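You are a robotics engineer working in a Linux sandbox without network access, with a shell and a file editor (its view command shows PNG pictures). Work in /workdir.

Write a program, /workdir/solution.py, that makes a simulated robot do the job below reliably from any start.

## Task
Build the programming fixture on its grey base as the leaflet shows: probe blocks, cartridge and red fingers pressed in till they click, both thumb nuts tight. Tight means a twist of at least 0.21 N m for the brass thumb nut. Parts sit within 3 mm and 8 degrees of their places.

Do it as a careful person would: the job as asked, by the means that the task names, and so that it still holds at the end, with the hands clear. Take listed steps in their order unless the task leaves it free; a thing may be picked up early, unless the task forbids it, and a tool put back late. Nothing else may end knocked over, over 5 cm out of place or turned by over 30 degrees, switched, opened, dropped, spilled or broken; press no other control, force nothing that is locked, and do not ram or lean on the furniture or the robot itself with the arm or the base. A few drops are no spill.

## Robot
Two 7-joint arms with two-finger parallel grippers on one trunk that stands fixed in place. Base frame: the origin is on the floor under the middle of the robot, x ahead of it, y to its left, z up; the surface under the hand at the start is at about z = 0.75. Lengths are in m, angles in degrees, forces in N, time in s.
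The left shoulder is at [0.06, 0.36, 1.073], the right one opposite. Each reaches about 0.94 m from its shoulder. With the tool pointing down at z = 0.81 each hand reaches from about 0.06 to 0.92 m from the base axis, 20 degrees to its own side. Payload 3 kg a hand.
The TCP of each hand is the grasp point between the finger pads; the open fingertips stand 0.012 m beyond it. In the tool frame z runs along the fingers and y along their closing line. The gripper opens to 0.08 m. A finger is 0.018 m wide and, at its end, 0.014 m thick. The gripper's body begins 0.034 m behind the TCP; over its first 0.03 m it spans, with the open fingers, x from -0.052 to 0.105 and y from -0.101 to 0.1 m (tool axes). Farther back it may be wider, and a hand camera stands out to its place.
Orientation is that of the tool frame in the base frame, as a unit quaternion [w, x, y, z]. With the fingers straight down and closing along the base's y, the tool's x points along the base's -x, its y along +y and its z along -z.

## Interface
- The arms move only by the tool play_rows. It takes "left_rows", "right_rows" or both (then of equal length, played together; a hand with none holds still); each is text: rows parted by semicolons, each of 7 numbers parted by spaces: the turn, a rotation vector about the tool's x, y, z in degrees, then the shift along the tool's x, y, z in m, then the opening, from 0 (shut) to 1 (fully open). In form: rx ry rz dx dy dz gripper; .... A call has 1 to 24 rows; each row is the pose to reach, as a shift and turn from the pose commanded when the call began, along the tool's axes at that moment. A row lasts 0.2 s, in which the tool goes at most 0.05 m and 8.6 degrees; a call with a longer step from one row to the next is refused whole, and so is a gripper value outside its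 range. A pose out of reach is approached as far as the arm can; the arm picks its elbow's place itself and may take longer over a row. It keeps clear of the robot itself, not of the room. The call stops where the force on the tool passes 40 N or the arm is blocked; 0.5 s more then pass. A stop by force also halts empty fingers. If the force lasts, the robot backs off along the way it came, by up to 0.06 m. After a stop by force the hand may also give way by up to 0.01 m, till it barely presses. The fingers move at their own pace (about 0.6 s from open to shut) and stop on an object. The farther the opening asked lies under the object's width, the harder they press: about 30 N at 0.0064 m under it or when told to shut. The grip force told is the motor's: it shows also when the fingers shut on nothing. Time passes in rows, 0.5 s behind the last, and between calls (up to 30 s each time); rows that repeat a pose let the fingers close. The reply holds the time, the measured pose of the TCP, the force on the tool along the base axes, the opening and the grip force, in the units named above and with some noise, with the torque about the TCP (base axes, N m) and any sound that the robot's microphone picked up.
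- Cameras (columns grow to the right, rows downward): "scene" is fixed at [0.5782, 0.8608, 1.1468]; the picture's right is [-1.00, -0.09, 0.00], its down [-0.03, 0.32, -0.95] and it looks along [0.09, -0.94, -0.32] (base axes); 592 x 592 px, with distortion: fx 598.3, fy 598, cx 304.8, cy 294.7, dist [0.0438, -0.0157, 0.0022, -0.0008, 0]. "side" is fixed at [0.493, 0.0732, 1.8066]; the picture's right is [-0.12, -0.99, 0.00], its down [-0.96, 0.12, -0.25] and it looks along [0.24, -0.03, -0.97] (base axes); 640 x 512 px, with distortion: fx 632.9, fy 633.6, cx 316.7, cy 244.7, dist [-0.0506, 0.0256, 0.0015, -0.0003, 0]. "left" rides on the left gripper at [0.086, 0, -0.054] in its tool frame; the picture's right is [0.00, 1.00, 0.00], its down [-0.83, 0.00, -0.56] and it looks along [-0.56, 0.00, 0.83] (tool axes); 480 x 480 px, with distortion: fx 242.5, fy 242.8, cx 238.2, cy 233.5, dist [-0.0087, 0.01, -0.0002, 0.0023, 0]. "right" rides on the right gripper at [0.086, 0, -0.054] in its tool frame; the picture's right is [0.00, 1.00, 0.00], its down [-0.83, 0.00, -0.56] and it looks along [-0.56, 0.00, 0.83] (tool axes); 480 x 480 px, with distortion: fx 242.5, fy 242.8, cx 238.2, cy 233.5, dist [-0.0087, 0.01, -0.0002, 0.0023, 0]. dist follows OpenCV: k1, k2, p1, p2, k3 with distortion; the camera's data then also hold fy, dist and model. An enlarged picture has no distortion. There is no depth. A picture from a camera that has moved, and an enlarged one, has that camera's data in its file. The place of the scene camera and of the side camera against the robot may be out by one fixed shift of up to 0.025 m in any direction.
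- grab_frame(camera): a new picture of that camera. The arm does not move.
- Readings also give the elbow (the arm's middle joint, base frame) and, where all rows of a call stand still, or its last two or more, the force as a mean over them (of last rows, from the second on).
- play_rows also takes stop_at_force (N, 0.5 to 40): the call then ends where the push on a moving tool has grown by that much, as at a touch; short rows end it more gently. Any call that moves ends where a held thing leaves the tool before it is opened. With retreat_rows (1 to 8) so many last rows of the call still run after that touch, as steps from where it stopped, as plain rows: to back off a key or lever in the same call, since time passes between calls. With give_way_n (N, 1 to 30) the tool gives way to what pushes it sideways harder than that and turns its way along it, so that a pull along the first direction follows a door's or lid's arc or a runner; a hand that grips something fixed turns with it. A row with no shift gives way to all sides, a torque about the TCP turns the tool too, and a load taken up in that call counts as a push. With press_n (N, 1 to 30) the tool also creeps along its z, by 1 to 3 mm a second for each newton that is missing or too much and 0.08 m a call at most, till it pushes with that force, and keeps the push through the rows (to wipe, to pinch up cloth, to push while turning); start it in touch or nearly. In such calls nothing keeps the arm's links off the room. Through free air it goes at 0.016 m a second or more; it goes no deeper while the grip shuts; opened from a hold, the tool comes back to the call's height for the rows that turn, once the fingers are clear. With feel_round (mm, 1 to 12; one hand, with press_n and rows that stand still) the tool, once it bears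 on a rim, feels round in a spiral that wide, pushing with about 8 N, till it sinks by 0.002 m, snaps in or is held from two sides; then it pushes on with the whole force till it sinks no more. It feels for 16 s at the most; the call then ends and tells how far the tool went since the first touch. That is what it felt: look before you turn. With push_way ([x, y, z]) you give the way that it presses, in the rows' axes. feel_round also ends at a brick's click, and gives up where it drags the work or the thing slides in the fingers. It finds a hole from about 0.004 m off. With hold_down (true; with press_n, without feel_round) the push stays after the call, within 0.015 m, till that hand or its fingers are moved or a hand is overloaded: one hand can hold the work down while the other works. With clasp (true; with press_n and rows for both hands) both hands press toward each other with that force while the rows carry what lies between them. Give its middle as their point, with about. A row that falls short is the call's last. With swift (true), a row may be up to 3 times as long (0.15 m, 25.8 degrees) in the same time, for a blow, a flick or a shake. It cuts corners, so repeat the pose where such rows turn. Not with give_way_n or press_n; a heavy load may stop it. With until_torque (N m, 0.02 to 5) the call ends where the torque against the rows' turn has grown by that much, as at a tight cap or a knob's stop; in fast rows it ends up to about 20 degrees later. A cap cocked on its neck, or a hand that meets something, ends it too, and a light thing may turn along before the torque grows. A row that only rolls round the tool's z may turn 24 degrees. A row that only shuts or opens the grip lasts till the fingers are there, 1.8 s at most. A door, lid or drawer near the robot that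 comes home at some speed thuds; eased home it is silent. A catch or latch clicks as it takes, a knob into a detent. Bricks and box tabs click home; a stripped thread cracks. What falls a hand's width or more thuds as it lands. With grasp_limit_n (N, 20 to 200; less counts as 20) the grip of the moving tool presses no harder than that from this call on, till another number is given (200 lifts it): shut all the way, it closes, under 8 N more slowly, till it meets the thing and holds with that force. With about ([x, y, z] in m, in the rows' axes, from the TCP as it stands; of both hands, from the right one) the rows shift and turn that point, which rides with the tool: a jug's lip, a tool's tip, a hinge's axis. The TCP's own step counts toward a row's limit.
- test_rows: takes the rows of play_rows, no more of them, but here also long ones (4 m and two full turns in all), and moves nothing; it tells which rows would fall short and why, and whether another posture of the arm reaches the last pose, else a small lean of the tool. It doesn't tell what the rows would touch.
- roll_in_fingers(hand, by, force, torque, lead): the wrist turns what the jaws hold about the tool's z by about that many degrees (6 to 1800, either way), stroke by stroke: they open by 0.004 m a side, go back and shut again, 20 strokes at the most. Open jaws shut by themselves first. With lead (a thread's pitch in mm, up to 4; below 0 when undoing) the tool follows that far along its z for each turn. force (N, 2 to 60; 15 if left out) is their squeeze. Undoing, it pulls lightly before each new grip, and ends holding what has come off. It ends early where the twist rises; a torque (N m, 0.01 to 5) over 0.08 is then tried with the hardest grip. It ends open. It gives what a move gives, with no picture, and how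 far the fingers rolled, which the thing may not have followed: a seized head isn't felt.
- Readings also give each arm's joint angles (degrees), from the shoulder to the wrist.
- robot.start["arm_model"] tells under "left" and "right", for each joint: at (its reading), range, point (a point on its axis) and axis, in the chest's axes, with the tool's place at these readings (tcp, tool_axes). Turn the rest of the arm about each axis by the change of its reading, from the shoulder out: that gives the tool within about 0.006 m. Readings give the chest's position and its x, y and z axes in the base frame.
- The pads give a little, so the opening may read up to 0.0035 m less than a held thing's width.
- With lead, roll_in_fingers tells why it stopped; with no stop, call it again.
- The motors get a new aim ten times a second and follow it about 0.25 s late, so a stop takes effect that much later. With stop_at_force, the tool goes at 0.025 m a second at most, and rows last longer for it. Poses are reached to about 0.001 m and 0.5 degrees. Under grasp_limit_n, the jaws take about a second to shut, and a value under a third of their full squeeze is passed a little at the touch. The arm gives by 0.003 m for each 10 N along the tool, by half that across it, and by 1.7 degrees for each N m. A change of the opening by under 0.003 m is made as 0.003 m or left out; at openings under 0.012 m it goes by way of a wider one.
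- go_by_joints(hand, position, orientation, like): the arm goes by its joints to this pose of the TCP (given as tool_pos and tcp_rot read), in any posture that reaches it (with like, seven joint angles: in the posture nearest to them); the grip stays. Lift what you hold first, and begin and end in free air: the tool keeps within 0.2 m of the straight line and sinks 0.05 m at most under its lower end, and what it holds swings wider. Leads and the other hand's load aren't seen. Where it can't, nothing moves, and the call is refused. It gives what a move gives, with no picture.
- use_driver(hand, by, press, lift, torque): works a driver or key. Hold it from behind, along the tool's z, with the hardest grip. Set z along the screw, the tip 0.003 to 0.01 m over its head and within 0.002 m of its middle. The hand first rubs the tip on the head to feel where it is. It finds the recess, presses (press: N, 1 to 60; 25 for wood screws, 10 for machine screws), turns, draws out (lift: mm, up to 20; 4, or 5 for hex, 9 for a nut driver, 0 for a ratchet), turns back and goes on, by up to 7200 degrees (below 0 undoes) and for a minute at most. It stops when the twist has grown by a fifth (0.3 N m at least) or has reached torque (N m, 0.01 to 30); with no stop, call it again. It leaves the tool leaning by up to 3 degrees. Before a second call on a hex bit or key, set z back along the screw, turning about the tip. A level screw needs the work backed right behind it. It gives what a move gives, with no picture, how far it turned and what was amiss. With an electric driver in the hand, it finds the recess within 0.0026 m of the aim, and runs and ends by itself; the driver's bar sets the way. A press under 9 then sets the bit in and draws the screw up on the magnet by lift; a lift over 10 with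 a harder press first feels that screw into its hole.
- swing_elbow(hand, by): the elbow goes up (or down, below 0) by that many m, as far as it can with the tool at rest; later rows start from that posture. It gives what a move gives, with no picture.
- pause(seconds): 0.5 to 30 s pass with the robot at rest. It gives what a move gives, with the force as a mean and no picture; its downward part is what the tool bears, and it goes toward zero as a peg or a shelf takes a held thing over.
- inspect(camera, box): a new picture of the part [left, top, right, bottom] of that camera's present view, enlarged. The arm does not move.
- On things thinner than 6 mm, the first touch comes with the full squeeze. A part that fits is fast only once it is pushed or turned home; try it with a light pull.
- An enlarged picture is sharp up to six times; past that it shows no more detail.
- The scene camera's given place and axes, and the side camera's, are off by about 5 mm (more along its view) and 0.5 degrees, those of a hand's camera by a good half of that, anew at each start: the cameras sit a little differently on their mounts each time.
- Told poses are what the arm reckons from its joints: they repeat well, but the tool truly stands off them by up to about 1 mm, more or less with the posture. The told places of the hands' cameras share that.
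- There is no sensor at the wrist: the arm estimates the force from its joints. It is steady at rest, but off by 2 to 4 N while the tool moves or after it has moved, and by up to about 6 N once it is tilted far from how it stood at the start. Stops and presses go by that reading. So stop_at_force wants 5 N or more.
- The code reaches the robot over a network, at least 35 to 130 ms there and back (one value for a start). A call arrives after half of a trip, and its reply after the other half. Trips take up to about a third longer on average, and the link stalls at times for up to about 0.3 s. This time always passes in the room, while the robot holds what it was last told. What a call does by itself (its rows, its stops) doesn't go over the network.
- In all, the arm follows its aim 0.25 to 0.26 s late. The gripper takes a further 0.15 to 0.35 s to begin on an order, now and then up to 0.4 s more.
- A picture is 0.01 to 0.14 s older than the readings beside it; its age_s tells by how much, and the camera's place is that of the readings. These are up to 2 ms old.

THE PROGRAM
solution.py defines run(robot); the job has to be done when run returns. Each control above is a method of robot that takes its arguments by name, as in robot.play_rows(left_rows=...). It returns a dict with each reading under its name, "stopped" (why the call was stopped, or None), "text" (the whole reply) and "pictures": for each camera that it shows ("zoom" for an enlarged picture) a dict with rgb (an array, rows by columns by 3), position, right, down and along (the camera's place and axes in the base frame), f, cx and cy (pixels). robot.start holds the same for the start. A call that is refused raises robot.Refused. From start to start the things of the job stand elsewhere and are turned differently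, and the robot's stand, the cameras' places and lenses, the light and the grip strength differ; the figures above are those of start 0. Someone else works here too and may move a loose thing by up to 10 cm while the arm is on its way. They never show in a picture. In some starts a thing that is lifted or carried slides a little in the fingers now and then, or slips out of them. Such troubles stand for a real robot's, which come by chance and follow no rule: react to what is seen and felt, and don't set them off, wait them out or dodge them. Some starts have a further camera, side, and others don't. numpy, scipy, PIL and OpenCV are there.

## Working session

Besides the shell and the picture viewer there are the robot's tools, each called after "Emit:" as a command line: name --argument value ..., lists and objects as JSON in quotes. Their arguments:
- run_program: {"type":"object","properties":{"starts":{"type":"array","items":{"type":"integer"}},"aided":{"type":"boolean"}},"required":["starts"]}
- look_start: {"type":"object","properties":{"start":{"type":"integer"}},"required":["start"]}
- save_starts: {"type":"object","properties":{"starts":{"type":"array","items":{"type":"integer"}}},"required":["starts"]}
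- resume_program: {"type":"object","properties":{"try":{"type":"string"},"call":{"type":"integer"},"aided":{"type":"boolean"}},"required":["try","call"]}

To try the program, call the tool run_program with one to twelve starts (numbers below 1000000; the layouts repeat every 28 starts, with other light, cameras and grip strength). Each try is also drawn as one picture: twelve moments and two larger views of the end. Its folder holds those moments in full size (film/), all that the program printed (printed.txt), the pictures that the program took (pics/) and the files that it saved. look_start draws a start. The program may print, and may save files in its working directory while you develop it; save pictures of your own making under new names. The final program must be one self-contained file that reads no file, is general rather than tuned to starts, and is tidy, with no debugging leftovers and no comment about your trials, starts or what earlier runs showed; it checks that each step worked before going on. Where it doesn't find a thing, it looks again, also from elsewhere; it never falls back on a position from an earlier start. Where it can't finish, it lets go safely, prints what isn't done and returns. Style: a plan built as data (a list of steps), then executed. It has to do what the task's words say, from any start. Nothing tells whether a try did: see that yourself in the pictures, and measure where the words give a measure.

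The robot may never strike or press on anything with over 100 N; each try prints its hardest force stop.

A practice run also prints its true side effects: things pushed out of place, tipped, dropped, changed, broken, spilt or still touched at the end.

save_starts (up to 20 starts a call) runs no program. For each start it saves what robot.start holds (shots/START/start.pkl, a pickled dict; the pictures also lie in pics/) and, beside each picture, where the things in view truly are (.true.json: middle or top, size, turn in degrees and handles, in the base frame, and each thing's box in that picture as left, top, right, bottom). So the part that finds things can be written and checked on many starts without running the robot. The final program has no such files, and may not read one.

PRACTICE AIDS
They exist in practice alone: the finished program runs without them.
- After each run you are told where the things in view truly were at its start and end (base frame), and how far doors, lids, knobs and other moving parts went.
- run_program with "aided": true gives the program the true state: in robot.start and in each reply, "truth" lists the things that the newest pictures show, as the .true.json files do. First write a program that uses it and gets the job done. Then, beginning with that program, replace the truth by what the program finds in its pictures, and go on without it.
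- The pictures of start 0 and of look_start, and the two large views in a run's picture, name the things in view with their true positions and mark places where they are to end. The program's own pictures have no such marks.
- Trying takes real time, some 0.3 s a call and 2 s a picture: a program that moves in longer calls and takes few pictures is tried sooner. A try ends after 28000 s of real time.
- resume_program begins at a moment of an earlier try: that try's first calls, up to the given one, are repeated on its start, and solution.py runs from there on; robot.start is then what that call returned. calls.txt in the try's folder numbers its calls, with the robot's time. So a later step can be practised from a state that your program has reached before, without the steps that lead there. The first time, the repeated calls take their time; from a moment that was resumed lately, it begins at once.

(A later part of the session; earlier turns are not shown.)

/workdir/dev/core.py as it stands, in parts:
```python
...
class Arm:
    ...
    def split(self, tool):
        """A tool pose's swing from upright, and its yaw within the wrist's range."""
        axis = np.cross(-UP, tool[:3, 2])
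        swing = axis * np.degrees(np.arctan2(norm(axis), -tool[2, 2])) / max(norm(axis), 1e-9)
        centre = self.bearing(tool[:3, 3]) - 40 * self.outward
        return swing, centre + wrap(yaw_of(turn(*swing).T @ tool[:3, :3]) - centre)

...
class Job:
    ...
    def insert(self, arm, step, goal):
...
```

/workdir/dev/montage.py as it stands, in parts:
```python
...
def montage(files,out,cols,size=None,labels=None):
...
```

Emit:
run_program --starts '[114,115,116,117,118,119,120,121,122,123,124,125]' --aided false

```text
start 114: the program ran to its end; ended at 1398 s after 1057 calls; force stops 0; side effects: none; picture: runs/052_start114/film.png
truly, at the start (base frame, m): cream nest plate middle [0.627, 0.378, 0.769], turned -97.0 degrees; orange pressure bar middle [0.731, 0.365, 0.77], turned -97.0 degrees; short white sleeve middle [0.83, 0.432, 0.761], turned -97.0 degrees; long black sleeve middle [0.824, 0.38, 0.766], turned -97.0 degrees; short white sleeve middle [0.818, 0.329, 0.761], turned -97.0 degrees; long black sleeve middle [0.811, 0.277, 0.766], turned -97.0 degrees; steel locating pin middle [0.803, -0.187, 0.782], turned -73.0 degrees; steel locating pin middle [0.815, -0.225, 0.782], turned -73.0 degrees; steel locating pin middle [0.826, -0.264, 0.782], turned -73.0 degrees; steel locating pin middle [0.838, -0.302, 0.782], turned -73.0 degrees; brown probe block middle [0.657, -0.114, 0.762], turned -48.0 degrees; red pressure finger middle [0.849, -0.34, 0.773], turned -73.0 degrees; brass thumb nut middle [0.578, -0.13, 0.757], turned -56.0 degrees; brown probe block middle [0.719, -0.214, 0.762], turned -100.0 degrees; red pressure finger middle [0.86, -0.379, 0.773], turned -73.0 degrees; brass thumb nut middle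 [0.569, -0.186, 0.757], turned -117.0 degrees
truly, at the end (base frame, m): cream nest plate middle [0.769, 0.04, 0.797], turned 90.0 degrees; orange pressure bar middle [0.77, 0.04, 0.828], turned 90.0 degrees; short white sleeve middle [0.77, -0.042, 0.787], turned -121.0 degrees; long black sleeve middle [0.77, 0.122, 0.812], turned -116.0 degrees; short white sleeve middle [0.77, 0.122, 0.787], turned -113.0 degrees; long black sleeve middle [0.77, -0.042, 0.812], turned -110.0 degrees; steel locating pin middle [0.75, 0.017, 0.802], turned -98.0 degrees; steel locating pin middle [0.75, 0.08, 0.802], turned -83.0 degrees; steel locating pin middle [0.789, 0.063, 0.802], turned -67.0 degrees; brown probe block middle [0.77, 0.072, 0.792], turned -90.0 degrees; red pressure finger middle [0.77, 0.008, 0.825], turned -17.0 degrees; brass thumb nut middle [0.77, 0.122, 0.839], turned -35.0 degrees; brown probe block middle [0.77, 0.008, 0.792], turned -90.0 degrees; red pressure finger middle [0.77, 0.072, 0.825], turned -43.0 degrees; brass thumb nut middle [0.77, -0.042, 0.839], turned -114.0 degrees; green firmware cartridge middle [0.818, 0.04, 0.795], turned -90.0 degrees

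start 115: the program ran to its end; ended at 1433 s after 1149 calls; force stops 0; side effects: none; picture: runs/052_start115/film.png
truly, at the start (base frame, m): cream nest plate middle [0.672, 0.28, 0.769], turned -76.0 degrees; orange pressure bar middle [0.774, 0.305, 0.77], turned -76.0 degrees; short white sleeve middle [0.843, 0.402, 0.761], turned -76.0 degrees; long black sleeve middle [0.855, 0.352, 0.766], turned -76.0 degrees; short white sleeve middle [0.867, 0.301, 0.761], turned -76.0 degrees; long black sleeve middle [0.88, 0.251, 0.766], turned -76.0 degrees; steel locating pin middle [0.819, -0.147, 0.782], turned -74.0 degrees; steel locating pin middle [0.83, -0.186, 0.782], turned -74.0 degrees; steel locating pin middle [0.841, -0.224, 0.782], turned -74.0 degrees; steel locating pin middle [0.852, -0.263, 0.782], turned -74.0 degrees; brown probe block middle [0.72, -0.171, 0.762], turned -68.0 degrees; red pressure finger middle [0.863, -0.301, 0.773], turned -74.0 degrees; brass thumb nut middle [0.627, -0.212, 0.757], turned -114.0 degrees; brown probe block middle [0.717, -0.267, 0.762], turned -86.0 degrees; red pressure finger middle [0.873, -0.34, 0.773], turned -74.0 degrees; brass thumb nut middle [0.611, -0.268, 0.757], turned -72.0 degrees
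truly, at the end (base frame, m): cream nest plate middle [0.771, 0.04, 0.797], turned -90.0 degrees; orange pressure bar middle [0.771, 0.04, 0.828], turned -90.0 degrees; short white sleeve middle [0.77, 0.122, 0.787], turned -101.0 degrees; long black sleeve middle [0.77, 0.122, 0.812], turned -92.0 degrees; short white sleeve middle [0.77, -0.043, 0.787], turned -86.0 degrees; long black sleeve middle [0.77, -0.042, 0.812], turned -96.0 degrees; steel locating pin middle [0.751, 0.018, 0.802], turned -100.0 degrees; steel locating pin middle [0.791, -0.001, 0.802], turned -118.0 degrees; steel locating pin middle [0.791, 0.064, 0.802], turned -60.0 degrees; steel locating pin middle [0.751, 0.082, 0.802], turned -86.0 degrees; brown probe block middle [0.77, 0.008, 0.792], turned 90.0 degrees; red pressure finger middle [0.771, 0.008, 0.825], turned -38.0 degrees; brass thumb nut middle [0.77, -0.042, 0.839], turned -104.0 degrees; brown probe block middle [0.77, 0.072, 0.792], turned -90.0 degrees; red pressure finger middle [0.771, 0.072, 0.825], turned 6.0 degrees; brass thumb nut middle [0.77, 0.122, 0.839], turned -46.0 degrees
the cartridge is no longer where it was

start 116: the program ran to its end; ended at 1400 s after 1120 calls; force stops 0; side effects: none; picture: runs/052_start116/film.png
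truly, at the start (base frame, m): cream nest plate middle [0.648, 0.328, 0.769], turned -103.0 degrees; orange pressure bar middle [0.751, 0.305, 0.77], turned -103.0 degrees; short white sleeve middle [0.855, 0.362, 0.761], turned -103.0 degrees; long black sleeve middle [0.844, 0.311, 0.766], turned -103.0 degrees; short white sleeve middle [0.833, 0.261, 0.761], turned -103.0 degrees; long black sleeve middle [0.822, 0.21, 0.766], turned -103.0 degrees; steel locating pin middle [0.866, -0.187, 0.782], turned -98.0 degrees; steel locating pin middle [0.861, -0.226, 0.782], turned -98.0 degrees; steel locating pin middle [0.856, -0.266, 0.782], turned -98.0 degrees; steel locating pin middle [0.85, -0.306, 0.782], turned -98.0 degrees; brown probe block middle [0.635, -0.079, 0.762], turned -51.0 degrees; red pressure finger middle [0.845, -0.345, 0.773], turned -98.0 degrees; brass thumb nut middle [0.563, -0.066, 0.757], turned -70.0 degrees; brown probe block middle [0.766, -0.235, 0.762], turned -130.0 degrees; red pressure finger middle [0.84, -0.385, 0.773], turned -98.0 degrees; brass thumb nut middle [0.658, -0.145, 0.757], turned -119.0 degrees
truly, at the end (base frame, m): cream nest plate middle [0.769, 0.039, 0.797], turned 90.0 degrees; orange pressure bar middle [0.77, 0.04, 0.828], turned 90.0 degrees; short white sleeve middle [0.77, -0.042, 0.787], turned -123.0 degrees; long black sleeve middle [0.769, -0.042, 0.812], turned -126.0 degrees; short white sleeve middle [0.77, 0.122, 0.787], turned -118.0 degrees; long black sleeve middle [0.771, 0.122, 0.812], turned -125.0 degrees; steel locating pin middle [0.789, -0.002, 0.802], turned -139.0 degrees; steel locating pin middle [0.749, 0.08, 0.802], turned -98.0 degrees; steel locating pin middle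 [0.749, 0.016, 0.802], turned -118.0 degrees; steel locating pin middle [0.79, 0.062, 0.802], turned -95.0 degrees; brown probe block middle [0.77, 0.072, 0.792], turned -90.0 degrees; red pressure finger middle [0.77, 0.072, 0.825], turned -67.0 degrees; brass thumb nut middle [0.77, 0.122, 0.839], turned -55.0 degrees; brown probe block middle [0.77, 0.008, 0.792], turned -90.0 degrees; red pressure finger middle [0.77, 0.008, 0.825], turned -117.0 degrees; brass thumb nut middle [0.77, -0.042, 0.839], turned -120.0 degrees
the locating pin slipped out of the fingers
the right arm stopped: stopped in row 6 (right hand): the held thing left the tool; the commanded pose is now the measured one

start 117: the program ran to its end; ended at 1358 s after 1052 calls; force stops 0; side effects: none; picture: runs/052_start117/film.png
truly, at the start (base frame, m): cream nest plate middle [0.636, 0.364, 0.769], turned -100.0 degrees; orange pressure bar middle [0.739, 0.347, 0.77], turned -100.0 degrees; short white sleeve middle [0.841, 0.408, 0.761], turned -100.0 degrees; long black sleeve middle [0.832, 0.357, 0.766], turned -100.0 degrees; short white sleeve middle [0.824, 0.306, 0.761], turned -100.0 degrees; long black sleeve middle [0.815, 0.254, 0.766], turned -100.0 degrees; steel locating pin middle [0.873, -0.185, 0.782], turned -102.0 degrees; steel locating pin middle [0.865, -0.224, 0.782], turned -102.0 degrees; steel locating pin middle [0.856, -0.263, 0.782], turned -102.0 degrees; steel locating pin middle [0.848, -0.302, 0.782], turned -102.0 degrees; brown probe block middle [0.733, -0.144, 0.762], turned -85.0 degrees; red pressure finger middle [0.84, -0.341, 0.773], turned -102.0 degrees; brass thumb nut middle [0.552, -0.173, 0.757], turned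 -91.0 degrees; brown probe block middle [0.641, -0.196, 0.762], turned -101.0 degrees; red pressure finger middle [0.831, -0.38, 0.773], turned -102.0 degrees; brass thumb nut middle [0.672, -0.252, 0.757], turned -112.0 degrees
truly, at the end (base frame, m): cream nest plate middle [0.77, 0.04, 0.797], turned 90.0 degrees; orange pressure bar middle [0.77, 0.04, 0.828], turned 90.0 degrees; short white sleeve middle [0.77, 0.122, 0.787], turned -121.0 degrees; long black sleeve middle [0.77, 0.122, 0.812], turned -122.0 degrees; short white sleeve middle [0.77, -0.042, 0.787], turned -125.0 degrees; long black sleeve middle [0.77, -0.042, 0.812], turned -127.0 degrees; steel locating pin middle [0.75, 0.081, 0.802], turned -112.0 degrees; steel locating pin middle [0.75, 0.017, 0.802], turned -120.0 degrees; steel locating pin middle [0.79, 0.0, 0.802], turned -75.0 degrees; brown probe block middle [0.77, 0.008, 0.792], turned -90.0 degrees; red pressure finger middle [0.77, 0.008, 0.825], turned -113.0 degrees; brass thumb nut middle [0.77, 0.122, 0.839], turned -70.0 degrees; brown probe block middle [0.77, 0.072, 0.792], turned -90.0 degrees; red pressure finger middle [0.77, 0.072, 0.825], turned -70.0 degrees; brass thumb nut middle [0.77, -0.042, 0.839], turned -113.0 degrees; green firmware cartridge middle [0.818, 0.04, 0.795], turned -90.0 degrees

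start 118: the program ran to its end; ended at 1410 s after 1079 calls; force stops 0; side effects: none; picture: runs/052_start118/film.png
truly, at the start (base frame, m): cream nest plate middle [0.612, 0.303, 0.769], turned -97.0 degrees; orange pressure bar middle [0.716, 0.289, 0.77], turned -97.0 degrees; short white sleeve middle [0.815, 0.355, 0.761], turned -97.0 degrees; long black sleeve middle [0.808, 0.304, 0.766], turned -97.0 degrees; short white sleeve middle [0.802, 0.252, 0.761], turned -97.0 degrees; long black sleeve middle [0.795, 0.201, 0.766], turned -97.0 degrees; steel locating pin middle [0.883, -0.169, 0.782], turned -113.0 degrees; steel locating pin middle [0.867, -0.205, 0.782], turned -113.0 degrees; steel locating pin middle [0.851, -0.242, 0.782], turned -113.0 degrees; steel locating pin middle [0.836, -0.279, 0.782], turned -113.0 degrees; brown probe block middle [0.694, -0.116, 0.762], turned -99.0 degrees; red pressure finger middle [0.82, -0.316, 0.773], turned -113.0 degrees; brass thumb nut middle [0.627, -0.185, 0.757], turned -103.0 degrees; brown probe block middle [0.695, -0.213, 0.762], turned -72.0 degrees; red pressure finger middle [0.805, -0.353, 0.773], turned -113.0 degrees; brass thumb nut middle [0.667, -0.29, 0.757], turned -62.0 degrees
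truly, at the end (base frame, m): cream nest plate middle [0.77, 0.04, 0.797], turned 90.0 degrees; orange pressure bar middle [0.77, 0.041, 0.828], turned 90.0 degrees; short white sleeve middle [0.77, 0.122, 0.787], turned -113.0 degrees; long black sleeve middle [0.77, 0.122, 0.812], turned -108.0 degrees; short white sleeve middle [0.77, -0.042, 0.787], turned -152.0 degrees; long black sleeve middle [0.77, -0.042, 0.812], turned -87.0 degrees; steel locating pin middle [0.79, 0.062, 0.802], turned -111.0 degrees; steel locating pin middle [0.75, 0.08, 0.802], turned -131.0 degrees; steel locating pin middle [0.75, 0.016, 0.802], turned -132.0 degrees; steel locating pin middle [0.79, -0.001, 0.802], turned 180.0 degrees; brown probe block middle [0.77, 0.072, 0.792], turned -90.0 degrees; red pressure finger middle [0.77, 0.009, 0.825], turned -105.0 degrees; brass thumb nut middle [0.77, 0.122, 0.839], turned -82.0 degrees; brown probe block middle [0.77, 0.008, 0.792], turned 89.0 degrees; red pressure finger middle [0.77, 0.073, 0.825], turned -70.0 degrees; brass thumb nut middle [0.77, -0.042, 0.839], turned -47.0 degrees

start 119: the program ran to its end; ended at 1398 s after 1105 calls; force stops 0; side effects: none; picture: runs/052_start119/film.png
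truly, at the start (base frame, m): cream nest plate middle [0.667, 0.317, 0.769], turned -67.0 degrees; orange pressure bar middle [0.764, 0.357, 0.77], turned -67.0 degrees; short white sleeve middle [0.817, 0.464, 0.761], turned -67.0 degrees; long black sleeve middle [0.837, 0.416, 0.766], turned -67.0 degrees; short white sleeve middle [0.857, 0.368, 0.761], turned -67.0 degrees; long black sleeve middle [0.877, 0.32, 0.766], turned -67.0 degrees; steel locating pin middle [0.824, -0.157, 0.782], turned -85.0 degrees; steel locating pin middle [0.827, -0.197, 0.782], turned -85.0 degrees; steel locating pin middle [0.83, -0.237, 0.782], turned -85.0 degrees; steel locating pin middle [0.834, -0.277, 0.782], turned -85.0 degrees; brown probe block middle [0.666, -0.185, 0.762], turned -93.0 degrees; red pressure finger middle [0.837, -0.317, 0.773], turned -85.0 degrees; brass thumb nut middle [0.606, -0.12, 0.757], turned -70.0 degrees; brown probe block middle [0.722, -0.218, 0.762], turned -113.0 degrees; red pressure finger middle [0.841, -0.357, 0.773], turned -85.0 degrees; brass thumb nut middle [0.565, -0.24, 0.757], turned -111.0 degrees
truly, at the end (base frame, m): cream nest plate middle [0.77, 0.04, 0.797], turned -90.0 degrees; orange pressure bar middle [0.77, 0.04, 0.828], turned -90.0 degrees; short white sleeve middle [0.77, 0.122, 0.787], turned -109.0 degrees; long black sleeve middle [0.77, 0.122, 0.812], turned -86.0 degrees; short white sleeve middle [0.77, -0.042, 0.787], turned -105.0 degrees; long black sleeve middle [0.77, -0.042, 0.812], turned -106.0 degrees; steel locating pin middle [0.75, 0.017, 0.802], turned -119.0 degrees; steel locating pin middle [0.79, -0.001, 0.802], turned -120.0 degrees; steel locating pin middle [0.789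, 0.063, 0.802], turned -81.0 degrees; steel locating pin middle [0.75, 0.081, 0.802], turned -82.0 degrees; brown probe block middle [0.77, 0.072, 0.792], turned -90.0 degrees; red pressure finger middle [0.77, 0.008, 0.825], turned -59.0 degrees; brass thumb nut middle [0.77, 0.122, 0.839], turned -59.0 degrees; brown probe block middle [0.77, 0.008, 0.792], turned -90.0 degrees; red pressure finger middle [0.771, 0.072, 0.825], turned -2.0 degrees; brass thumb nut middle [0.77, -0.042, 0.839], turned -104.0 degrees
the probe block is no longer where it was

start 120: the program ran to its end; ended at 1571 s after 1303 calls; force stops 0; side effects: none; picture: runs/052_start120/film.png
truly, at the start (base frame, m): cream nest plate middle [0.664, 0.341, 0.769], turned -109.0 degrees; orange pressure bar middle [0.763, 0.307, 0.77], turned -109.0 degrees; short white sleeve middle [0.874, 0.351, 0.761], turned -109.0 degrees; long black sleeve middle [0.857, 0.302, 0.766], turned -109.0 degrees; short white sleeve middle [0.84, 0.253, 0.761], turned -109.0 degrees; long black sleeve middle [0.822, 0.203, 0.766], turned -109.0 degrees; steel locating pin middle [0.854, -0.166, 0.782], turned -106.0 degrees; steel locating pin middle [0.844, -0.205, 0.782], turned -106.0 degrees; steel locating pin middle [0.833, -0.243, 0.782], turned -106.0 degrees; steel locating pin middle [0.822, -0.282, 0.782], turned -106.0 degrees; brown probe block middle [0.644, -0.084, 0.762], turned -58.0 degrees; red pressure finger middle [0.811, -0.32, 0.773], turned -106.0 degrees; brass thumb nut middle [0.651, -0.161, 0.757], turned -100.0 degrees; brown probe block middle [0.71, -0.153, 0.762], turned -127.0 degrees; red pressure finger middle [0.801, -0.359, 0.773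], turned -106.0 degrees; brass thumb nut middle [0.588, -0.258, 0.757], turned -100.0 degrees
truly, at the end (base frame, m): cream nest plate middle [0.771, 0.041, 0.797], turned 90.0 degrees; orange pressure bar middle [0.769, 0.04, 0.828], turned 90.0 degrees; short white sleeve middle [0.77, -0.042, 0.787], turned -128.0 degrees; long black sleeve middle [0.77, -0.042, 0.812], turned -132.0 degrees; short white sleeve middle [0.77, 0.122, 0.787], turned -128.0 degrees; long black sleeve middle [0.769, 0.122, 0.812], turned -118.0 degrees; steel locating pin middle [0.791, 0.0, 0.802], turned -166.0 degrees; steel locating pin middle [0.751, 0.082, 0.802], turned -109.0 degrees; steel locating pin middle [0.751, 0.018, 0.802], turned -140.0 degrees; steel locating pin middle [0.791, 0.064, 0.802], turned -82.0 degrees; brown probe block middle [0.77, 0.072, 0.792], turned -90.0 degrees; red pressure finger middle [0.769, 0.072, 0.825], turned 82.0 degrees; brass thumb nut middle [0.77, 0.122, 0.839], turned -73.0 degrees; brown probe block middle [0.77, 0.008, 0.792], turned -90.0 degrees; red pressure finger middle [0.769, 0.008, 0.825], turned -87.0 degrees; brass thumb nut middle [0.77, -0.042, 0.839], turned -94.0 degrees
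the red finger slipped out of the fingers
the right arm stopped: stopped in row 9 (right hand): the held thing left the tool; the commanded pose is now the measured one
the red finger slipped out of the fingers
the right arm stopped: stopped in row 6 (right hand): the held thing left the tool; the commanded pose is now the measured one

start 121: the program ran to its end; ended at 1379 s after 1074 calls; force stops 0; side effects: none; picture: runs/052_start121/film.png
truly, at the start (base frame, m): cream nest plate middle [0.631, 0.362, 0.769], turned -76.0 degrees; orange pressure bar middle [0.734, 0.387, 0.77], turned -76.0 degrees; short white sleeve middle [0.803, 0.484, 0.761], turned -76.0 degrees; long black sleeve middle [0.815, 0.433, 0.766], turned -76.0 degrees; short white sleeve middle [0.827, 0.383, 0.761], turned -76.0 degrees; long black sleeve middle [0.839, 0.332, 0.766], turned -76.0 degrees; steel locating pin middle [0.877, -0.161, 0.782], turned -97.0 degrees; steel locating pin middle [0.872, -0.201, 0.782], turned -97.0 degrees; steel locating pin middle [0.866, -0.24, 0.782], turned -97.0 degrees; steel locating pin middle [0.861, -0.28, 0.782], turned -97.0 degrees; brown probe block middle [0.646, -0.113, 0.762], turned -57.0 degrees; red pressure finger middle [0.856, -0.32, 0.773], turned -97.0 degrees; brass thumb nut middle [0.639, -0.197, 0.757], turned -89.0 degrees; brown probe block middle [0.749, -0.171, 0.762], turned -62.0 degrees; red pressure finger middle [0.851, -0.36, 0.773], turned -97.0 degrees; brass thumb nut middle [0.649, -0.326, 0.757], turned -107.0 degrees
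truly, at the end (base frame, m): cream nest plate middle [0.769, 0.04, 0.797], turned -90.0 degrees; orange pressure bar middle [0.771, 0.04, 0.828], turned -90.0 degrees; short white sleeve middle [0.77, 0.122, 0.787], turned -106.0 degrees; long black sleeve middle [0.77, 0.122, 0.812], turned -101.0 degrees; short white sleeve middle [0.77, -0.042, 0.787], turned -99.0 degrees; long black sleeve middle [0.77, -0.042, 0.812], turned -111.0 degrees; steel locating pin middle [0.749, 0.017, 0.802], turned -101.0 degrees; steel locating pin middle [0.79, 0.063, 0.802], turned -89.0 degrees; steel locating pin middle [0.75, 0.081, 0.802], turned -96.0 degrees; brown probe block middle [0.77, 0.072, 0.792], turned -90.0 degrees; red pressure finger middle [0.771, 0.072, 0.825], turned -107.0 degrees; brass thumb nut middle [0.77, 0.122, 0.839], turned -74.0 degrees; brown probe block middle [0.77, 0.008, 0.792], turned 90.0 degrees; red pressure finger middle [0.771, 0.008, 0.825], turned -84.0 degrees; brass thumb nut middle [0.77, -0.042, 0.839], turned -93.0 degrees; green firmware cartridge middle [0.818, 0.04, 0.795], turned -90.0 degrees

start 122: the program ran to its end; ended at 1321 s after 1051 calls; force stops 0; side effects: none; picture: runs/052_start122/film.png
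truly, at the start (base frame, m): cream nest plate middle [0.675, 0.304, 0.769], turned -78.0 degrees; orange pressure bar middle [0.778, 0.326, 0.77], turned -78.0 degrees; short white sleeve middle [0.85, 0.421, 0.761], turned -78.0 degrees; long black sleeve middle [0.861, 0.37, 0.766], turned -78.0 degrees; short white sleeve middle [0.872, 0.32, 0.761], turned -78.0 degrees; long black sleeve middle [0.883, 0.269, 0.766], turned -78.0 degrees; steel locating pin middle [0.799, -0.201, 0.782], turned -87.0 degrees; steel locating pin middle [0.801, -0.241, 0.782], turned -87.0 degrees; steel locating pin middle [0.803, -0.281, 0.782], turned -87.0 degrees; steel locating pin middle [0.805, -0.321, 0.782], turned -87.0 degrees; brown probe block middle [0.654, -0.087, 0.762], turned -50.0 degrees; red pressure finger middle [0.807, -0.361, 0.773], turned -87.0 degrees; brass thumb nut middle [0.622, -0.173, 0.757], turned -85.0 degrees; brown probe block middle [0.713, -0.298, 0.762], turned -108.0 degrees; red pressure finger middle [0.808, -0.401, 0.773], turned -87.0 degrees; brass thumb nut middle [0.617, -0.313, 0.757], turned -61.0 degrees
truly, at the end (base frame, m): cream nest plate middle [0.77, 0.04, 0.797], turned -90.0 degrees; orange pressure bar middle [0.77, 0.04, 0.828], turned -90.0 degrees; short white sleeve middle [0.77, 0.122, 0.787], turned -91.0 degrees; long black sleeve middle [0.77, 0.122, 0.812], turned -98.0 degrees; short white sleeve middle [0.77, -0.042, 0.787], turned -96.0 degrees; long black sleeve middle [0.77, -0.042, 0.812], turned -105.0 degrees; steel locating pin middle [0.79, -0.001, 0.802], turned -144.0 degrees; steel locating pin middle [0.79, 0.063, 0.802], turned -85.0 degrees; steel locating pin middle [0.75, 0.017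, 0.802], turned -104.0 degrees; steel locating pin middle [0.75, 0.081, 0.802], turned -80.0 degrees; brown probe block middle [0.77, 0.072, 0.792], turned -90.0 degrees; red pressure finger middle [0.77, 0.008, 0.825], turned -57.0 degrees; brass thumb nut middle [0.77, 0.122, 0.839], turned -68.0 degrees; brown probe block middle [0.77, 0.008, 0.792], turned -90.0 degrees; red pressure finger middle [0.77, 0.072, 0.825], turned -18.0 degrees; brass thumb nut middle [0.77, -0.042, 0.839], turned -51.0 degrees

start 123: the program ran to its end; ended at 1462 s after 1177 calls; force stops 1, the hardest at 43 N; side effects: none; picture: runs/052_start123/film.png
truly, at the start (base frame, m): cream nest plate middle [0.673, 0.399, 0.769], turned -105.0 degrees; orange pressure bar middle [0.774, 0.372, 0.77], turned -105.0 degrees; short white sleeve middle [0.882, 0.423, 0.761], turned -105.0 degrees; long black sleeve middle [0.868, 0.373, 0.766], turned -105.0 degrees; short white sleeve middle [0.854, 0.323, 0.761], turned -105.0 degrees; long black sleeve middle [0.841, 0.273, 0.766], turned -105.0 degrees; steel locating pin middle [0.795, -0.207, 0.782], turned -90.0 degrees; steel locating pin middle [0.795, -0.247, 0.782], turned -90.0 degrees; steel locating pin middle [0.795, -0.287, 0.782], turned -90.0 degrees; steel locating pin middle [0.795, -0.327, 0.782], turned -90.0 degrees; brown probe block middle [0.713, -0.118, 0.762], turned -88.0 degrees; red pressure finger middle [0.795, -0.367, 0.773], turned -90.0 degrees; brass thumb nut middle [0.623, -0.167, 0.757], turned -82.0 degrees; brown probe block middle [0.675, -0.27, 0.762], turned -73.0 degrees; red pressure finger middle [0.795, -0.407, 0.773], turned -90.0 degrees; brass thumb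 nut middle [0.562, -0.165, 0.757], turned -121.0 degrees
truly, at the end (base frame, m): cream nest plate middle [0.77, 0.04, 0.797], turned 90.0 degrees; orange pressure bar middle [0.771, 0.04, 0.828], turned 90.0 degrees; short white sleeve middle [0.77, -0.042, 0.787], turned -118.0 degrees; long black sleeve middle [0.77, -0.042, 0.812], turned -133.0 degrees; short white sleeve middle [0.77, 0.123, 0.787], turned -124.0 degrees; long black sleeve middle [0.77, 0.122, 0.812], turned -118.0 degrees; steel locating pin middle [0.75, 0.081, 0.802], turned -93.0 degrees; steel locating pin middle [0.75, 0.017, 0.802], turned -98.0 degrees; steel locating pin middle [0.79, 0.063, 0.802], turned -82.0 degrees; steel locating pin middle [0.79, -0.001, 0.802], turned -137.0 degrees; brown probe block middle [0.77, 0.072, 0.792], turned -90.0 degrees; red pressure finger middle [0.771, 0.008, 0.825], turned -112.0 degrees; brass thumb nut middle [0.77, 0.122, 0.839], turned -51.0 degrees; brown probe block middle [0.77, 0.008, 0.792], turned -90.0 degrees; red pressure finger middle [0.771, 0.072, 0.825], turned -59.0 degrees; brass thumb nut middle [0.77, -0.042, 0.839], turned -130.0 degrees
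the probe block is no longer where it was

start 124: the program ran to its end; ended at 1487 s after 1138 calls; force stops 0; side effects: none; picture: runs/052_start124/film.png
truly, at the start (base frame, m): cream nest plate middle [0.642, 0.371, 0.769], turned -94.0 degrees; orange pressure bar middle [0.747, 0.364, 0.77], turned -94.0 degrees; short white sleeve middle [0.842, 0.437, 0.761], turned -94.0 degrees; long black sleeve middle [0.839, 0.385, 0.766], turned -94.0 degrees; short white sleeve middle [0.836, 0.333, 0.761], turned -94.0 degrees; long black sleeve middle [0.832, 0.281, 0.766], turned -94.0 degrees; steel locating pin middle [0.825, -0.179, 0.782], turned -86.0 degrees; steel locating pin middle [0.828, -0.219, 0.782], turned -86.0 degrees; steel locating pin middle [0.83, -0.259, 0.782], turned -86.0 degrees; steel locating pin middle [0.833, -0.298, 0.782], turned -86.0 degrees; brown probe block middle [0.725, -0.147, 0.762], turned -75.0 degrees; red pressure finger middle [0.836, -0.338, 0.773], turned -86.0 degrees; brass thumb nut middle [0.677, -0.141, 0.757], turned -84.0 degrees; brown probe block middle [0.747, -0.287, 0.762], turned -94.0 degrees; red pressure finger middle [0.839, -0.378, 0.773], turned -86.0 degrees; brass thumb nut middle [0.588, -0.137, 0.757], turned -114.0 degrees
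truly, at the end (base frame, m): cream nest plate middle [0.77, 0.039, 0.797], turned 90.0 degrees; orange pressure bar middle [0.77, 0.04, 0.828], turned 90.0 degrees; short white sleeve middle [0.769, -0.042, 0.787], turned -117.0 degrees; long black sleeve middle [0.77, -0.042, 0.812], turned -119.0 degrees; short white sleeve middle [0.77, 0.122, 0.787], turned -107.0 degrees; long black sleeve middle [0.77, 0.122, 0.812], turned -118.0 degrees; steel locating pin middle [0.75, 0.016, 0.802], turned -111.0 degrees; steel locating pin middle [0.79, 0.062, 0.802], turned -155.0 degrees; steel locating pin middle [0.75, 0.08, 0.802], turned -91.0 degrees; steel locating pin middle [0.79, -0.002, 0.802], turned -119.0 degrees; brown probe block middle [0.77, 0.072, 0.792], turned -90.0 degrees; red pressure finger middle [0.77, 0.072, 0.825], turned -56.0 degrees; brass thumb nut middle [0.77, -0.042, 0.839], turned -80.0 degrees; brown probe block middle [0.77, 0.008, 0.792], turned -90.0 degrees; red pressure finger middle [0.77, 0.008, 0.825], turned -26.0 degrees; brass thumb nut middle [0.77, 0.122, 0.839], turned -100.0 degrees
the locating pin slipped out of the fingers
the right arm stopped: stopped in row 6 (right hand): the held thing left the tool; the commanded pose is now the measured one

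start 125: the program ran to its end; ended at 1388 s after 1130 calls; force stops 0; side effects: none; picture: runs/052_start125/film.png
truly, at the start (base frame, m): cream nest plate middle [0.636, 0.371, 0.769], turned -88.0 degrees; orange pressure bar middle [0.741, 0.374, 0.77], turned -88.0 degrees; short white sleeve middle [0.829, 0.455, 0.761], turned -88.0 degrees; long black sleeve middle [0.83, 0.403, 0.766], turned -88.0 degrees; short white sleeve middle [0.832, 0.351, 0.761], turned -88.0 degrees; long black sleeve middle [0.833, 0.299, 0.766], turned -88.0 degrees; steel locating pin middle [0.871, -0.137, 0.782], turned -106.0 degrees; steel locating pin middle [0.859, -0.176, 0.782], turned -106.0 degrees; steel locating pin middle [0.848, -0.214, 0.782], turned -106.0 degrees; steel locating pin middle [0.837, -0.252, 0.782], turned -106.0 degrees; brown probe block middle [0.667, -0.1, 0.762], turned -98.0 degrees; red pressure finger middle [0.825, -0.291, 0.773], turned -106.0 degrees; brass thumb nut middle [0.643, -0.222, 0.757], turned -114.0 degrees; brown probe block middle [0.62, -0.161, 0.762], turned -117.0 degrees; red pressure finger middle [0.814, -0.329, 0.773], turned -106.0 degrees; brass thumb nut middle [0.676, -0.281, 0.757], turned -103.0 degrees
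truly, at the end (base frame, m): cream nest plate middle [0.771, 0.039, 0.797], turned -90.0 degrees; orange pressure bar middle [0.77, 0.039, 0.828], turned -90.0 degrees; short white sleeve middle [0.77, -0.042, 0.787], turned -153.0 degrees; long black sleeve middle [0.77, -0.042, 0.812], turned -121.0 degrees; short white sleeve middle [0.77, 0.122, 0.787], turned -127.0 degrees; long black sleeve middle [0.77, 0.121, 0.812], turned -105.0 degrees; steel locating pin middle [0.751, 0.016, 0.802], turned -116.0 degrees; steel locating pin middle [0.791, -0.002, 0.802], turned -161.0 degrees; steel locating pin middle [0.791, 0.062, 0.802], turned -100.0 degrees; steel locating pin middle [0.751, 0.081, 0.802], turned -110.0 degrees; brown probe block middle [0.77, 0.072, 0.792], turned -91.0 degrees; red pressure finger middle [0.77, 0.071, 0.825], turned -107.0 degrees; brass thumb nut middle [0.77, -0.042, 0.839], turned -105.0 degrees; brown probe block middle [0.77, 0.008, 0.792], turned -90.0 degrees; red pressure finger middle [0.77, 0.007, 0.825], turned -68.0 degrees; brass thumb nut middle [0.77, 0.122, 0.839], turned -77.0 degrees
the nest plate slipped out of the fingers
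the left arm stopped: stopped in row 5 (left hand): the held thing left the tool; the commanded pose is now the measured one
```

```bash
cd /workdir && cat dev/montage.py | head -30; ls runs/052_start123 | head; head -3 runs/052_start123/calls.txt; grep -n -i "force passed\|passes\|40 N\|stopped" runs/052_start123/calls.txt | cut -c1-260 | head -30
```

```text
import sys
from PIL import Image, ImageDraw
def montage(files,out,cols,size=None,labels=None):
    ims=[Image.open(f).convert('RGB') if isinstance(f,str) else f for f in files]
    if size: ims=[i.resize(size,Image.LANCZOS) for i in ims]
    w=max(i.width for i in ims);h=max(i.height for i in ims)
    rows=(len(ims)+cols-1)//cols
    M=Image.new('RGB',(w*cols,h*rows))
    d=ImageDraw.Draw(M)
    for k,i in enumerate(ims):
        M.paste(i,((k%cols)*w,(k//cols)*h))
        t=labels[k] if labels else (files[k][-28:] if isinstance(files[k],str) else str(k))
        d.text(((k%cols)*w+3,(k//cols)*h+3),t,fill=(255,255,0))
    M.save(out)
if __name__=='__main__':
    out=sys.argv[1];cols=int(sys.argv[2]);s=int(sys.argv[3])
    montage(sys.argv[4:],out,cols,(s,s) if s else None)
calls.txt
film
film.png
pics
printed.txt
solution.py
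1 3.5 s play_rows
2 5.9 s play_rows
3 9.4 s play_rows
```

```bash
cd /workdir && cat dev/ver.sh dev/cj.sh; ls runs/052_start123/film; ls runs/052_start123/pics | tail -8
```

```text
#!/bin/bash
# ver.sh RUN A B: second verify fits, routes and messages
awk -v a=$2 -v b=$3 '{c=substr($1,2)+0} c>=a&&c<=b' /workdir/runs/$1/log.txt | grep -E "verify|route|=== step|^\[[0-9]+\] [a-zA-Z]" | awk '/verify/{n++; if(n%2) next} {print}' | sed -e 's/  */ /g' -e 's/\[ /[/g' -e 's/ \]/]/g' -e 's/ d \[[^]]*\] \[[^]]*\]//' -e 's/ yaw [-0-9.]* tilt/ tilt/' -e 's/ verify [a-z]* [a-z]* 2//' -e 's/q=0\./q/' -e 's/\.[0-9]*\([], ]\)/\1/g' | cut -c1-${W:-140}
#!/bin/bash
# cj.sh RUN A B [pat]: calls with joints
awk -v a=$2 -v b=$3 '{c=substr($1,2)+0} c>=a&&c<=b' /workdir/runs/$1/log.txt | grep -E "call " | sed -e 's/  */ /g' -e 's/\[ /[/g' -e 's/ \]/]/g' -e "s/'stop_at_force'/sf/" -e 's/call play //' -e 's/ t [0-9.]* / /' -e "s/'stops so far[^']*'//" -e 's/\.[0-9]*\([], ]\)/\1/g' -e 's/ o 0 / g/' | cut -c1-${W:-190} | grep -E "${4:-.}"
00_0s.png
01_48s.png
02_99s.png
03_139s.png
04_216s.png
05_336s.png
06_512s.png
07_668s.png
08_822s.png
09_962s.png
10_1191s.png
11_1462s.png
942_zoom.json
942_zoom.png
944_zoom.json
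944_zoom.png
949_zoom.json
949_zoom.png
961_zoom.json
961_zoom.png
```

```bash
cd /workdir && sed -n 1,3p runs/052_start123/calls.txt; awk '{print $4}' runs/052_start123/calls.txt | sort | uniq -c; awk 'NF>4' runs/052_start123/calls.txt | head; ls runs/052_start123/pics | sort -n | tail -10; cat > dev/last4.py <<'E'
import sys,glob,os
sys.path.insert(0,'dev')
from montage import montage
run=sys.argv[1]; fs=[];lab=[]
for s in sys.argv[2:]:
    f=sorted(glob.glob(f'runs/{run}_start{s}/pics/*_zoom.png'),key=lambda p:int(os.path.basename(p).split('_')[0]))[-4:]
    fs+=f; lab+=[f'{s} '+os.path.basename(p) for p in f]
montage(fs,'dev/m.png',4,(240,240),lab)
E
python3 dev/last4.py 052 114 117 121
```

```text
1 3.5 s play_rows
2 5.9 s play_rows
3 9.4 s play_rows
      5 grab_frame
    258 inspect
    176 pause
    738 play_rows
1234_zoom.json
1234_zoom.png
1237_zoom.json
1237_zoom.png
1238_zoom.json
1238_zoom.png
1239_zoom.json
1239_zoom.png
1240_zoom.json
1240_zoom.png
```

View /workdir/dev/m.png

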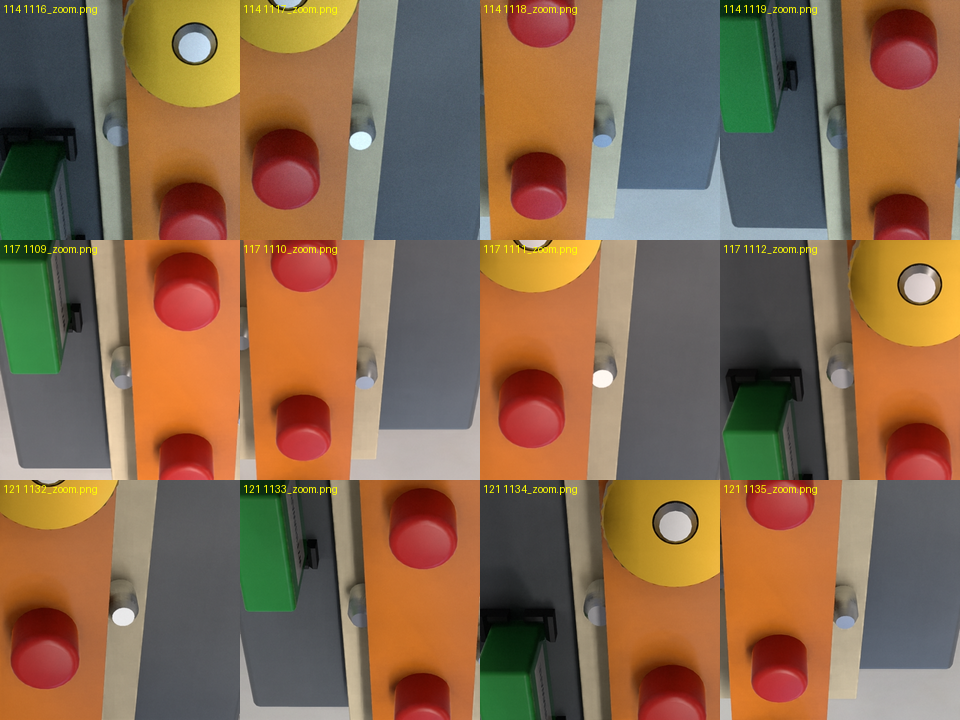

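View /workdir/runs/052_start123/film.png

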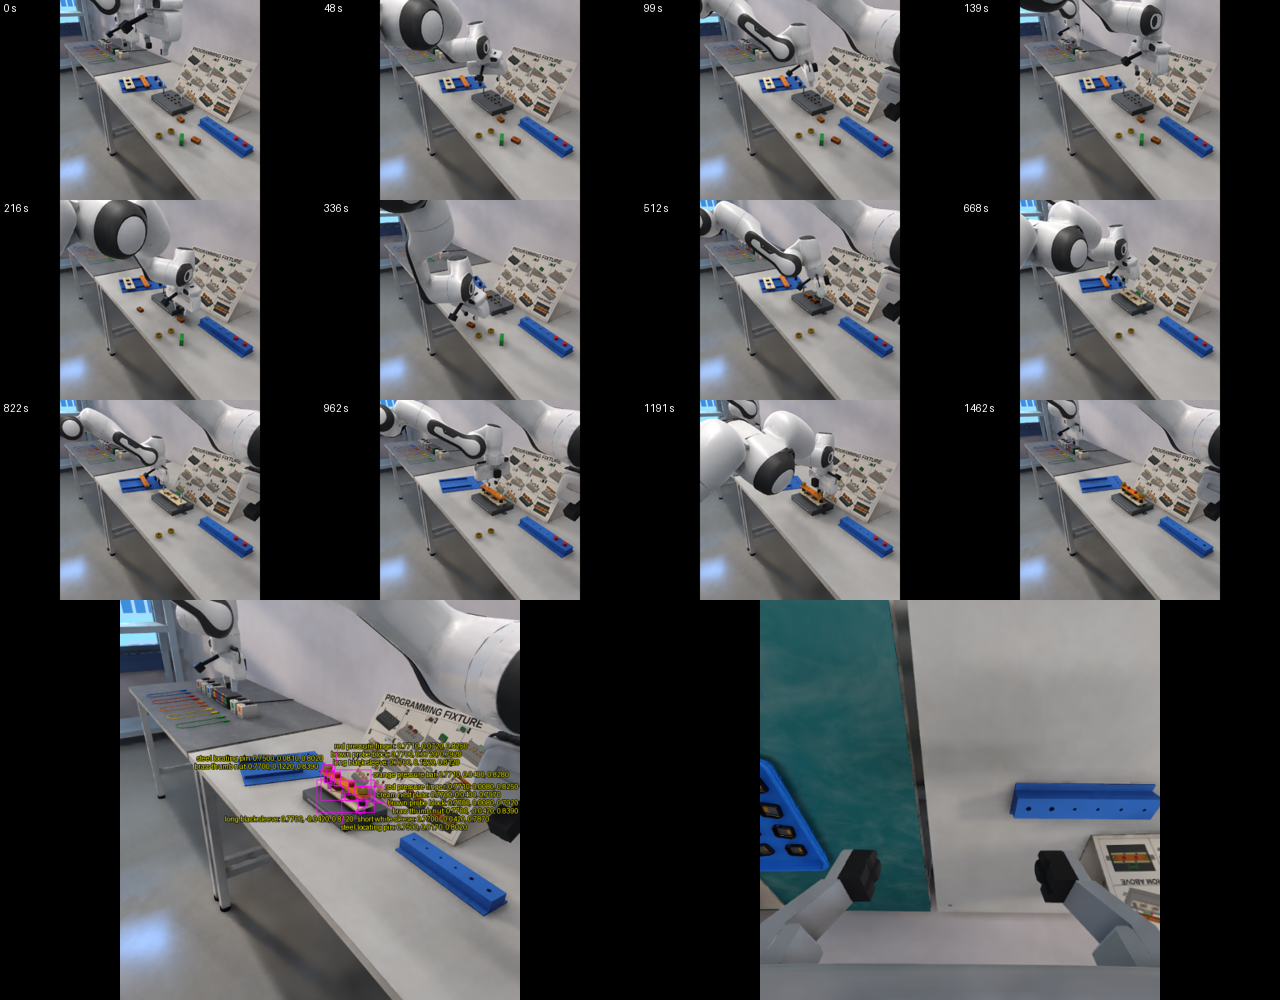

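```bash
cd /workdir && cat > dev/cart.py <<'E'
import sys,glob,os
import numpy as np
from PIL import Image
sys.path.insert(0,'dev')
from montage import montage
run=sys.argv[1]; fs=[];lab=[]
for s in sys.argv[2:]:
    f=sorted(glob.glob(f'runs/{run}_start{s}/pics/*_zoom.png'),key=lambda p:int(os.path.basename(p).split('_')[0]))[-4:]
    def g(p):
        a=np.asarray(Image.open(p).convert('RGB')).astype(int); return ((a[...,1]>a[...,0]+25)&(a[...,1]>a[...,2]+15)).sum()
    p=max(f,key=g); fs.append(p); lab.append(f'{s} '+os.path.basename(p))
montage(fs,'dev/m.png',5,(230,230),lab)
E
python3 dev/cart.py 052 115 116 118 119 120 122 123 124 125 114
awk '{d=$2-p; p=$2; if($4=="play_rows" && d>4.5) print $1,$2,d}' runs/052_start123/calls.txt | head -60 | tr '\n' ';'
```

```text
31 42.0 4.6;34 47.7 4.6;75 104.4 4.6;78 110.1 4.6;176 212.3 5.7;210 250.8 4.6;252 303.0 4.9;332 388.4 4.6;367 431.7 6.4;403 469.9 4.6;506 582.9 4.6;719 804.1 10;769 860.7 5.8;825 919.5 4.7;842 938.6 4.6;911 1015.4 4.6;918 1030.8 4.6;926 1046.3 4.6;932 1057.9 5;934 1064.0 4.6;950 1105.3 4.6;955 1118.8 4.6;962 1134.4 4.6;1005 1191.0 4.6;1011 1203.0 4.6;1015 1213.2 5.1;1017 1219.4 4.6;1023 1234.7 4.6;1029 1248.9 4.6;1035 1263.2 4.7;1040 1273.6 4.6;1049 1294.5 4.6;1087 1358.3 5.2;1122 1394.0 4.6;1161 1441.3 4.6;
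```

View /workdir/dev/m.png

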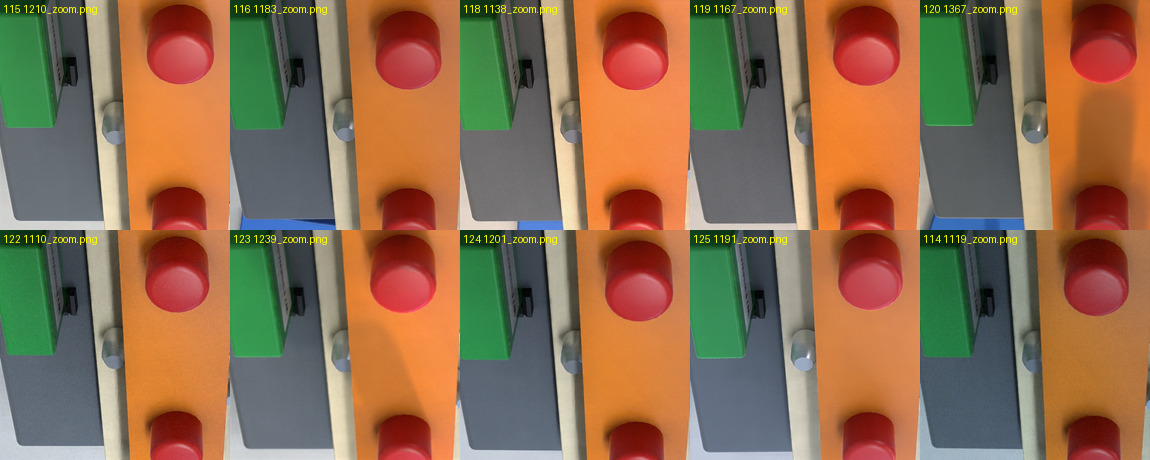

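```bash
cd /workdir && awk '{d=$2-p; p=$2; k=substr($4,1,2); if($1>=190&&$1<=402 || $1>=1050) printf "%s%s:%.1f ", ($1%10==0?"\n["$1"] ":""), (k=="pl"?"R":k=="in"?"i":k=="pa"?"w":"g"), d}' runs/052_start123/calls.txt
```

```text
[190] i:0.1 R:1.2 i:0.0 R:1.2 R:1.4 R:1.2 w:1.0 i:0.1 R:1.1 R:0.8 
[200] R:0.7 R:0.8 R:0.8 R:0.7 R:1.4 i:0.1 R:1.5 R:1.8 w:1.0 R:2.5 
[210] R:4.6 R:3.7 R:0.8 w:1.1 w:1.0 i:0.1 R:2.1 w:1.0 i:0.1 R:1.2 
[220] w:1.1 i:0.1 R:0.8 R:0.9 R:0.8 R:1.5 i:0.1 R:1.2 i:0.1 R:1.6 
[230] R:1.5 R:1.4 w:1.1 i:0.1 R:0.9 R:0.8 R:0.7 R:0.8 R:0.7 R:0.8 
[240] R:0.8 R:0.7 R:2.0 i:0.1 R:2.6 R:2.5 R:2.0 R:1.6 w:1.1 i:0.0 
[250] R:2.4 R:3.4 R:4.9 w:1.1 w:1.0 i:0.1 R:2.7 w:1.1 i:0.1 R:1.8 
[260] w:1.0 i:0.1 R:0.8 R:0.9 R:0.8 R:0.7 R:0.8 R:0.8 R:0.8 R:0.7 
[270] R:0.8 R:0.9 R:1.9 i:0.1 R:1.1 i:0.1 R:0.8 R:1.6 R:0.7 w:1.1 
[280] i:0.1 R:0.9 R:0.7 R:0.8 R:0.8 R:0.7 R:1.4 i:0.1 R:1.4 R:1.7 
[290] w:1.0 R:1.4 w:1.0 g:0.1 i:0.1 R:3.9 w:1.1 i:0.0 i:0.2 R:1.7 
[300] w:1.0 w:1.1 i:0.1 R:2.0 w:1.0 i:0.1 R:1.2 w:1.1 i:0.0 R:0.8 
[310] R:1.6 i:0.1 R:1.2 i:0.0 R:1.8 R:2.0 R:1.6 w:1.0 i:0.1 R:0.9 
[320] R:0.8 R:0.7 R:2.2 i:0.1 R:2.6 R:2.5 R:1.8 R:1.6 w:1.0 i:0.1 
[330] R:1.3 R:3.9 R:4.6 R:1.2 R:0.7 w:1.1 w:1.0 i:0.1 R:2.0 w:1.1 
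[340] i:0.0 R:1.5 w:1.0 i:0.1 R:0.9 R:0.7 R:2.1 i:0.1 R:1.2 i:0.0 
[350] R:1.8 R:2.6 R:1.6 w:1.0 i:0.1 R:1.0 R:0.8 R:0.7 R:0.8 R:1.9 
[360] i:0.1 R:2.6 R:2.6 R:1.8 R:1.5 w:1.1 i:0.1 R:6.4 R:2.3 R:1.4 
[370] w:1.1 w:1.0 i:0.1 R:2.1 w:1.1 i:0.1 R:1.2 w:1.1 i:0.0 R:0.9 
[380] R:0.8 R:0.7 R:0.8 R:1.4 i:0.0 R:1.2 i:0.1 R:1.6 R:2.0 R:0.7 
[390] w:1.1 i:0.1 R:0.9 R:0.8 R:0.7 R:3.6 i:0.1 R:0.8 R:0.7 R:0.8 
[400] R:0.8 R:0.8 R:0.7 
[1050] R:2.7 R:0.9 R:1.5 R:3.1 R:1.6 R:4.5 R:2.8 R:0.8 R:1.5 R:3.0 
[1060] R:1.4 R:4.5 R:2.8 R:0.8 R:0.7 R:0.8 R:0.8 R:1.5 R:1.2 R:2.4 
[1070] R:1.6 R:0.8 R:0.7 R:1.6 R:0.9 R:1.6 R:1.0 R:1.5 R:0.9 R:1.4 
[1080] R:0.8 R:1.5 R:0.9 R:1.4 R:1.5 w:1.1 i:0.1 R:5.2 R:1.2 w:1.0 
[1090] w:1.1 i:0.1 R:2.0 w:1.0 i:0.1 R:1.2 w:1.1 i:0.0 R:0.8 R:0.8 
[1100] R:0.8 R:1.5 i:0.1 R:2.5 i:0.1 R:1.4 R:2.9 w:1.1 i:0.1 R:1.3 
[1110] w:1.0 i:0.1 R:0.9 R:0.8 R:0.8 R:0.7 R:0.8 R:0.7 R:0.8 R:0.8 
[1120] R:0.8 R:0.7 R:4.6 R:1.1 i:0.1 R:2.6 R:2.6 R:2.2 R:1.6 w:1.0 
[1130] i:0.1 R:3.6 R:1.2 w:1.1 w:1.1 i:0.1 R:2.0 w:1.1 i:0.0 R:1.2 
[1140] w:1.1 i:0.1 R:1.0 R:0.7 R:1.4 i:0.1 R:2.4 i:0.0 R:1.4 R:3.4 
[1150] w:1.0 i:0.1 R:1.4 w:1.0 i:0.1 R:1.0 R:0.8 R:0.7 R:0.8 R:0.8 
[1160] R:0.7 R:4.6 R:1.2 i:0.0 R:2.7 R:2.5 R:1.8 R:1.6 w:1.1 i:0.0 
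```

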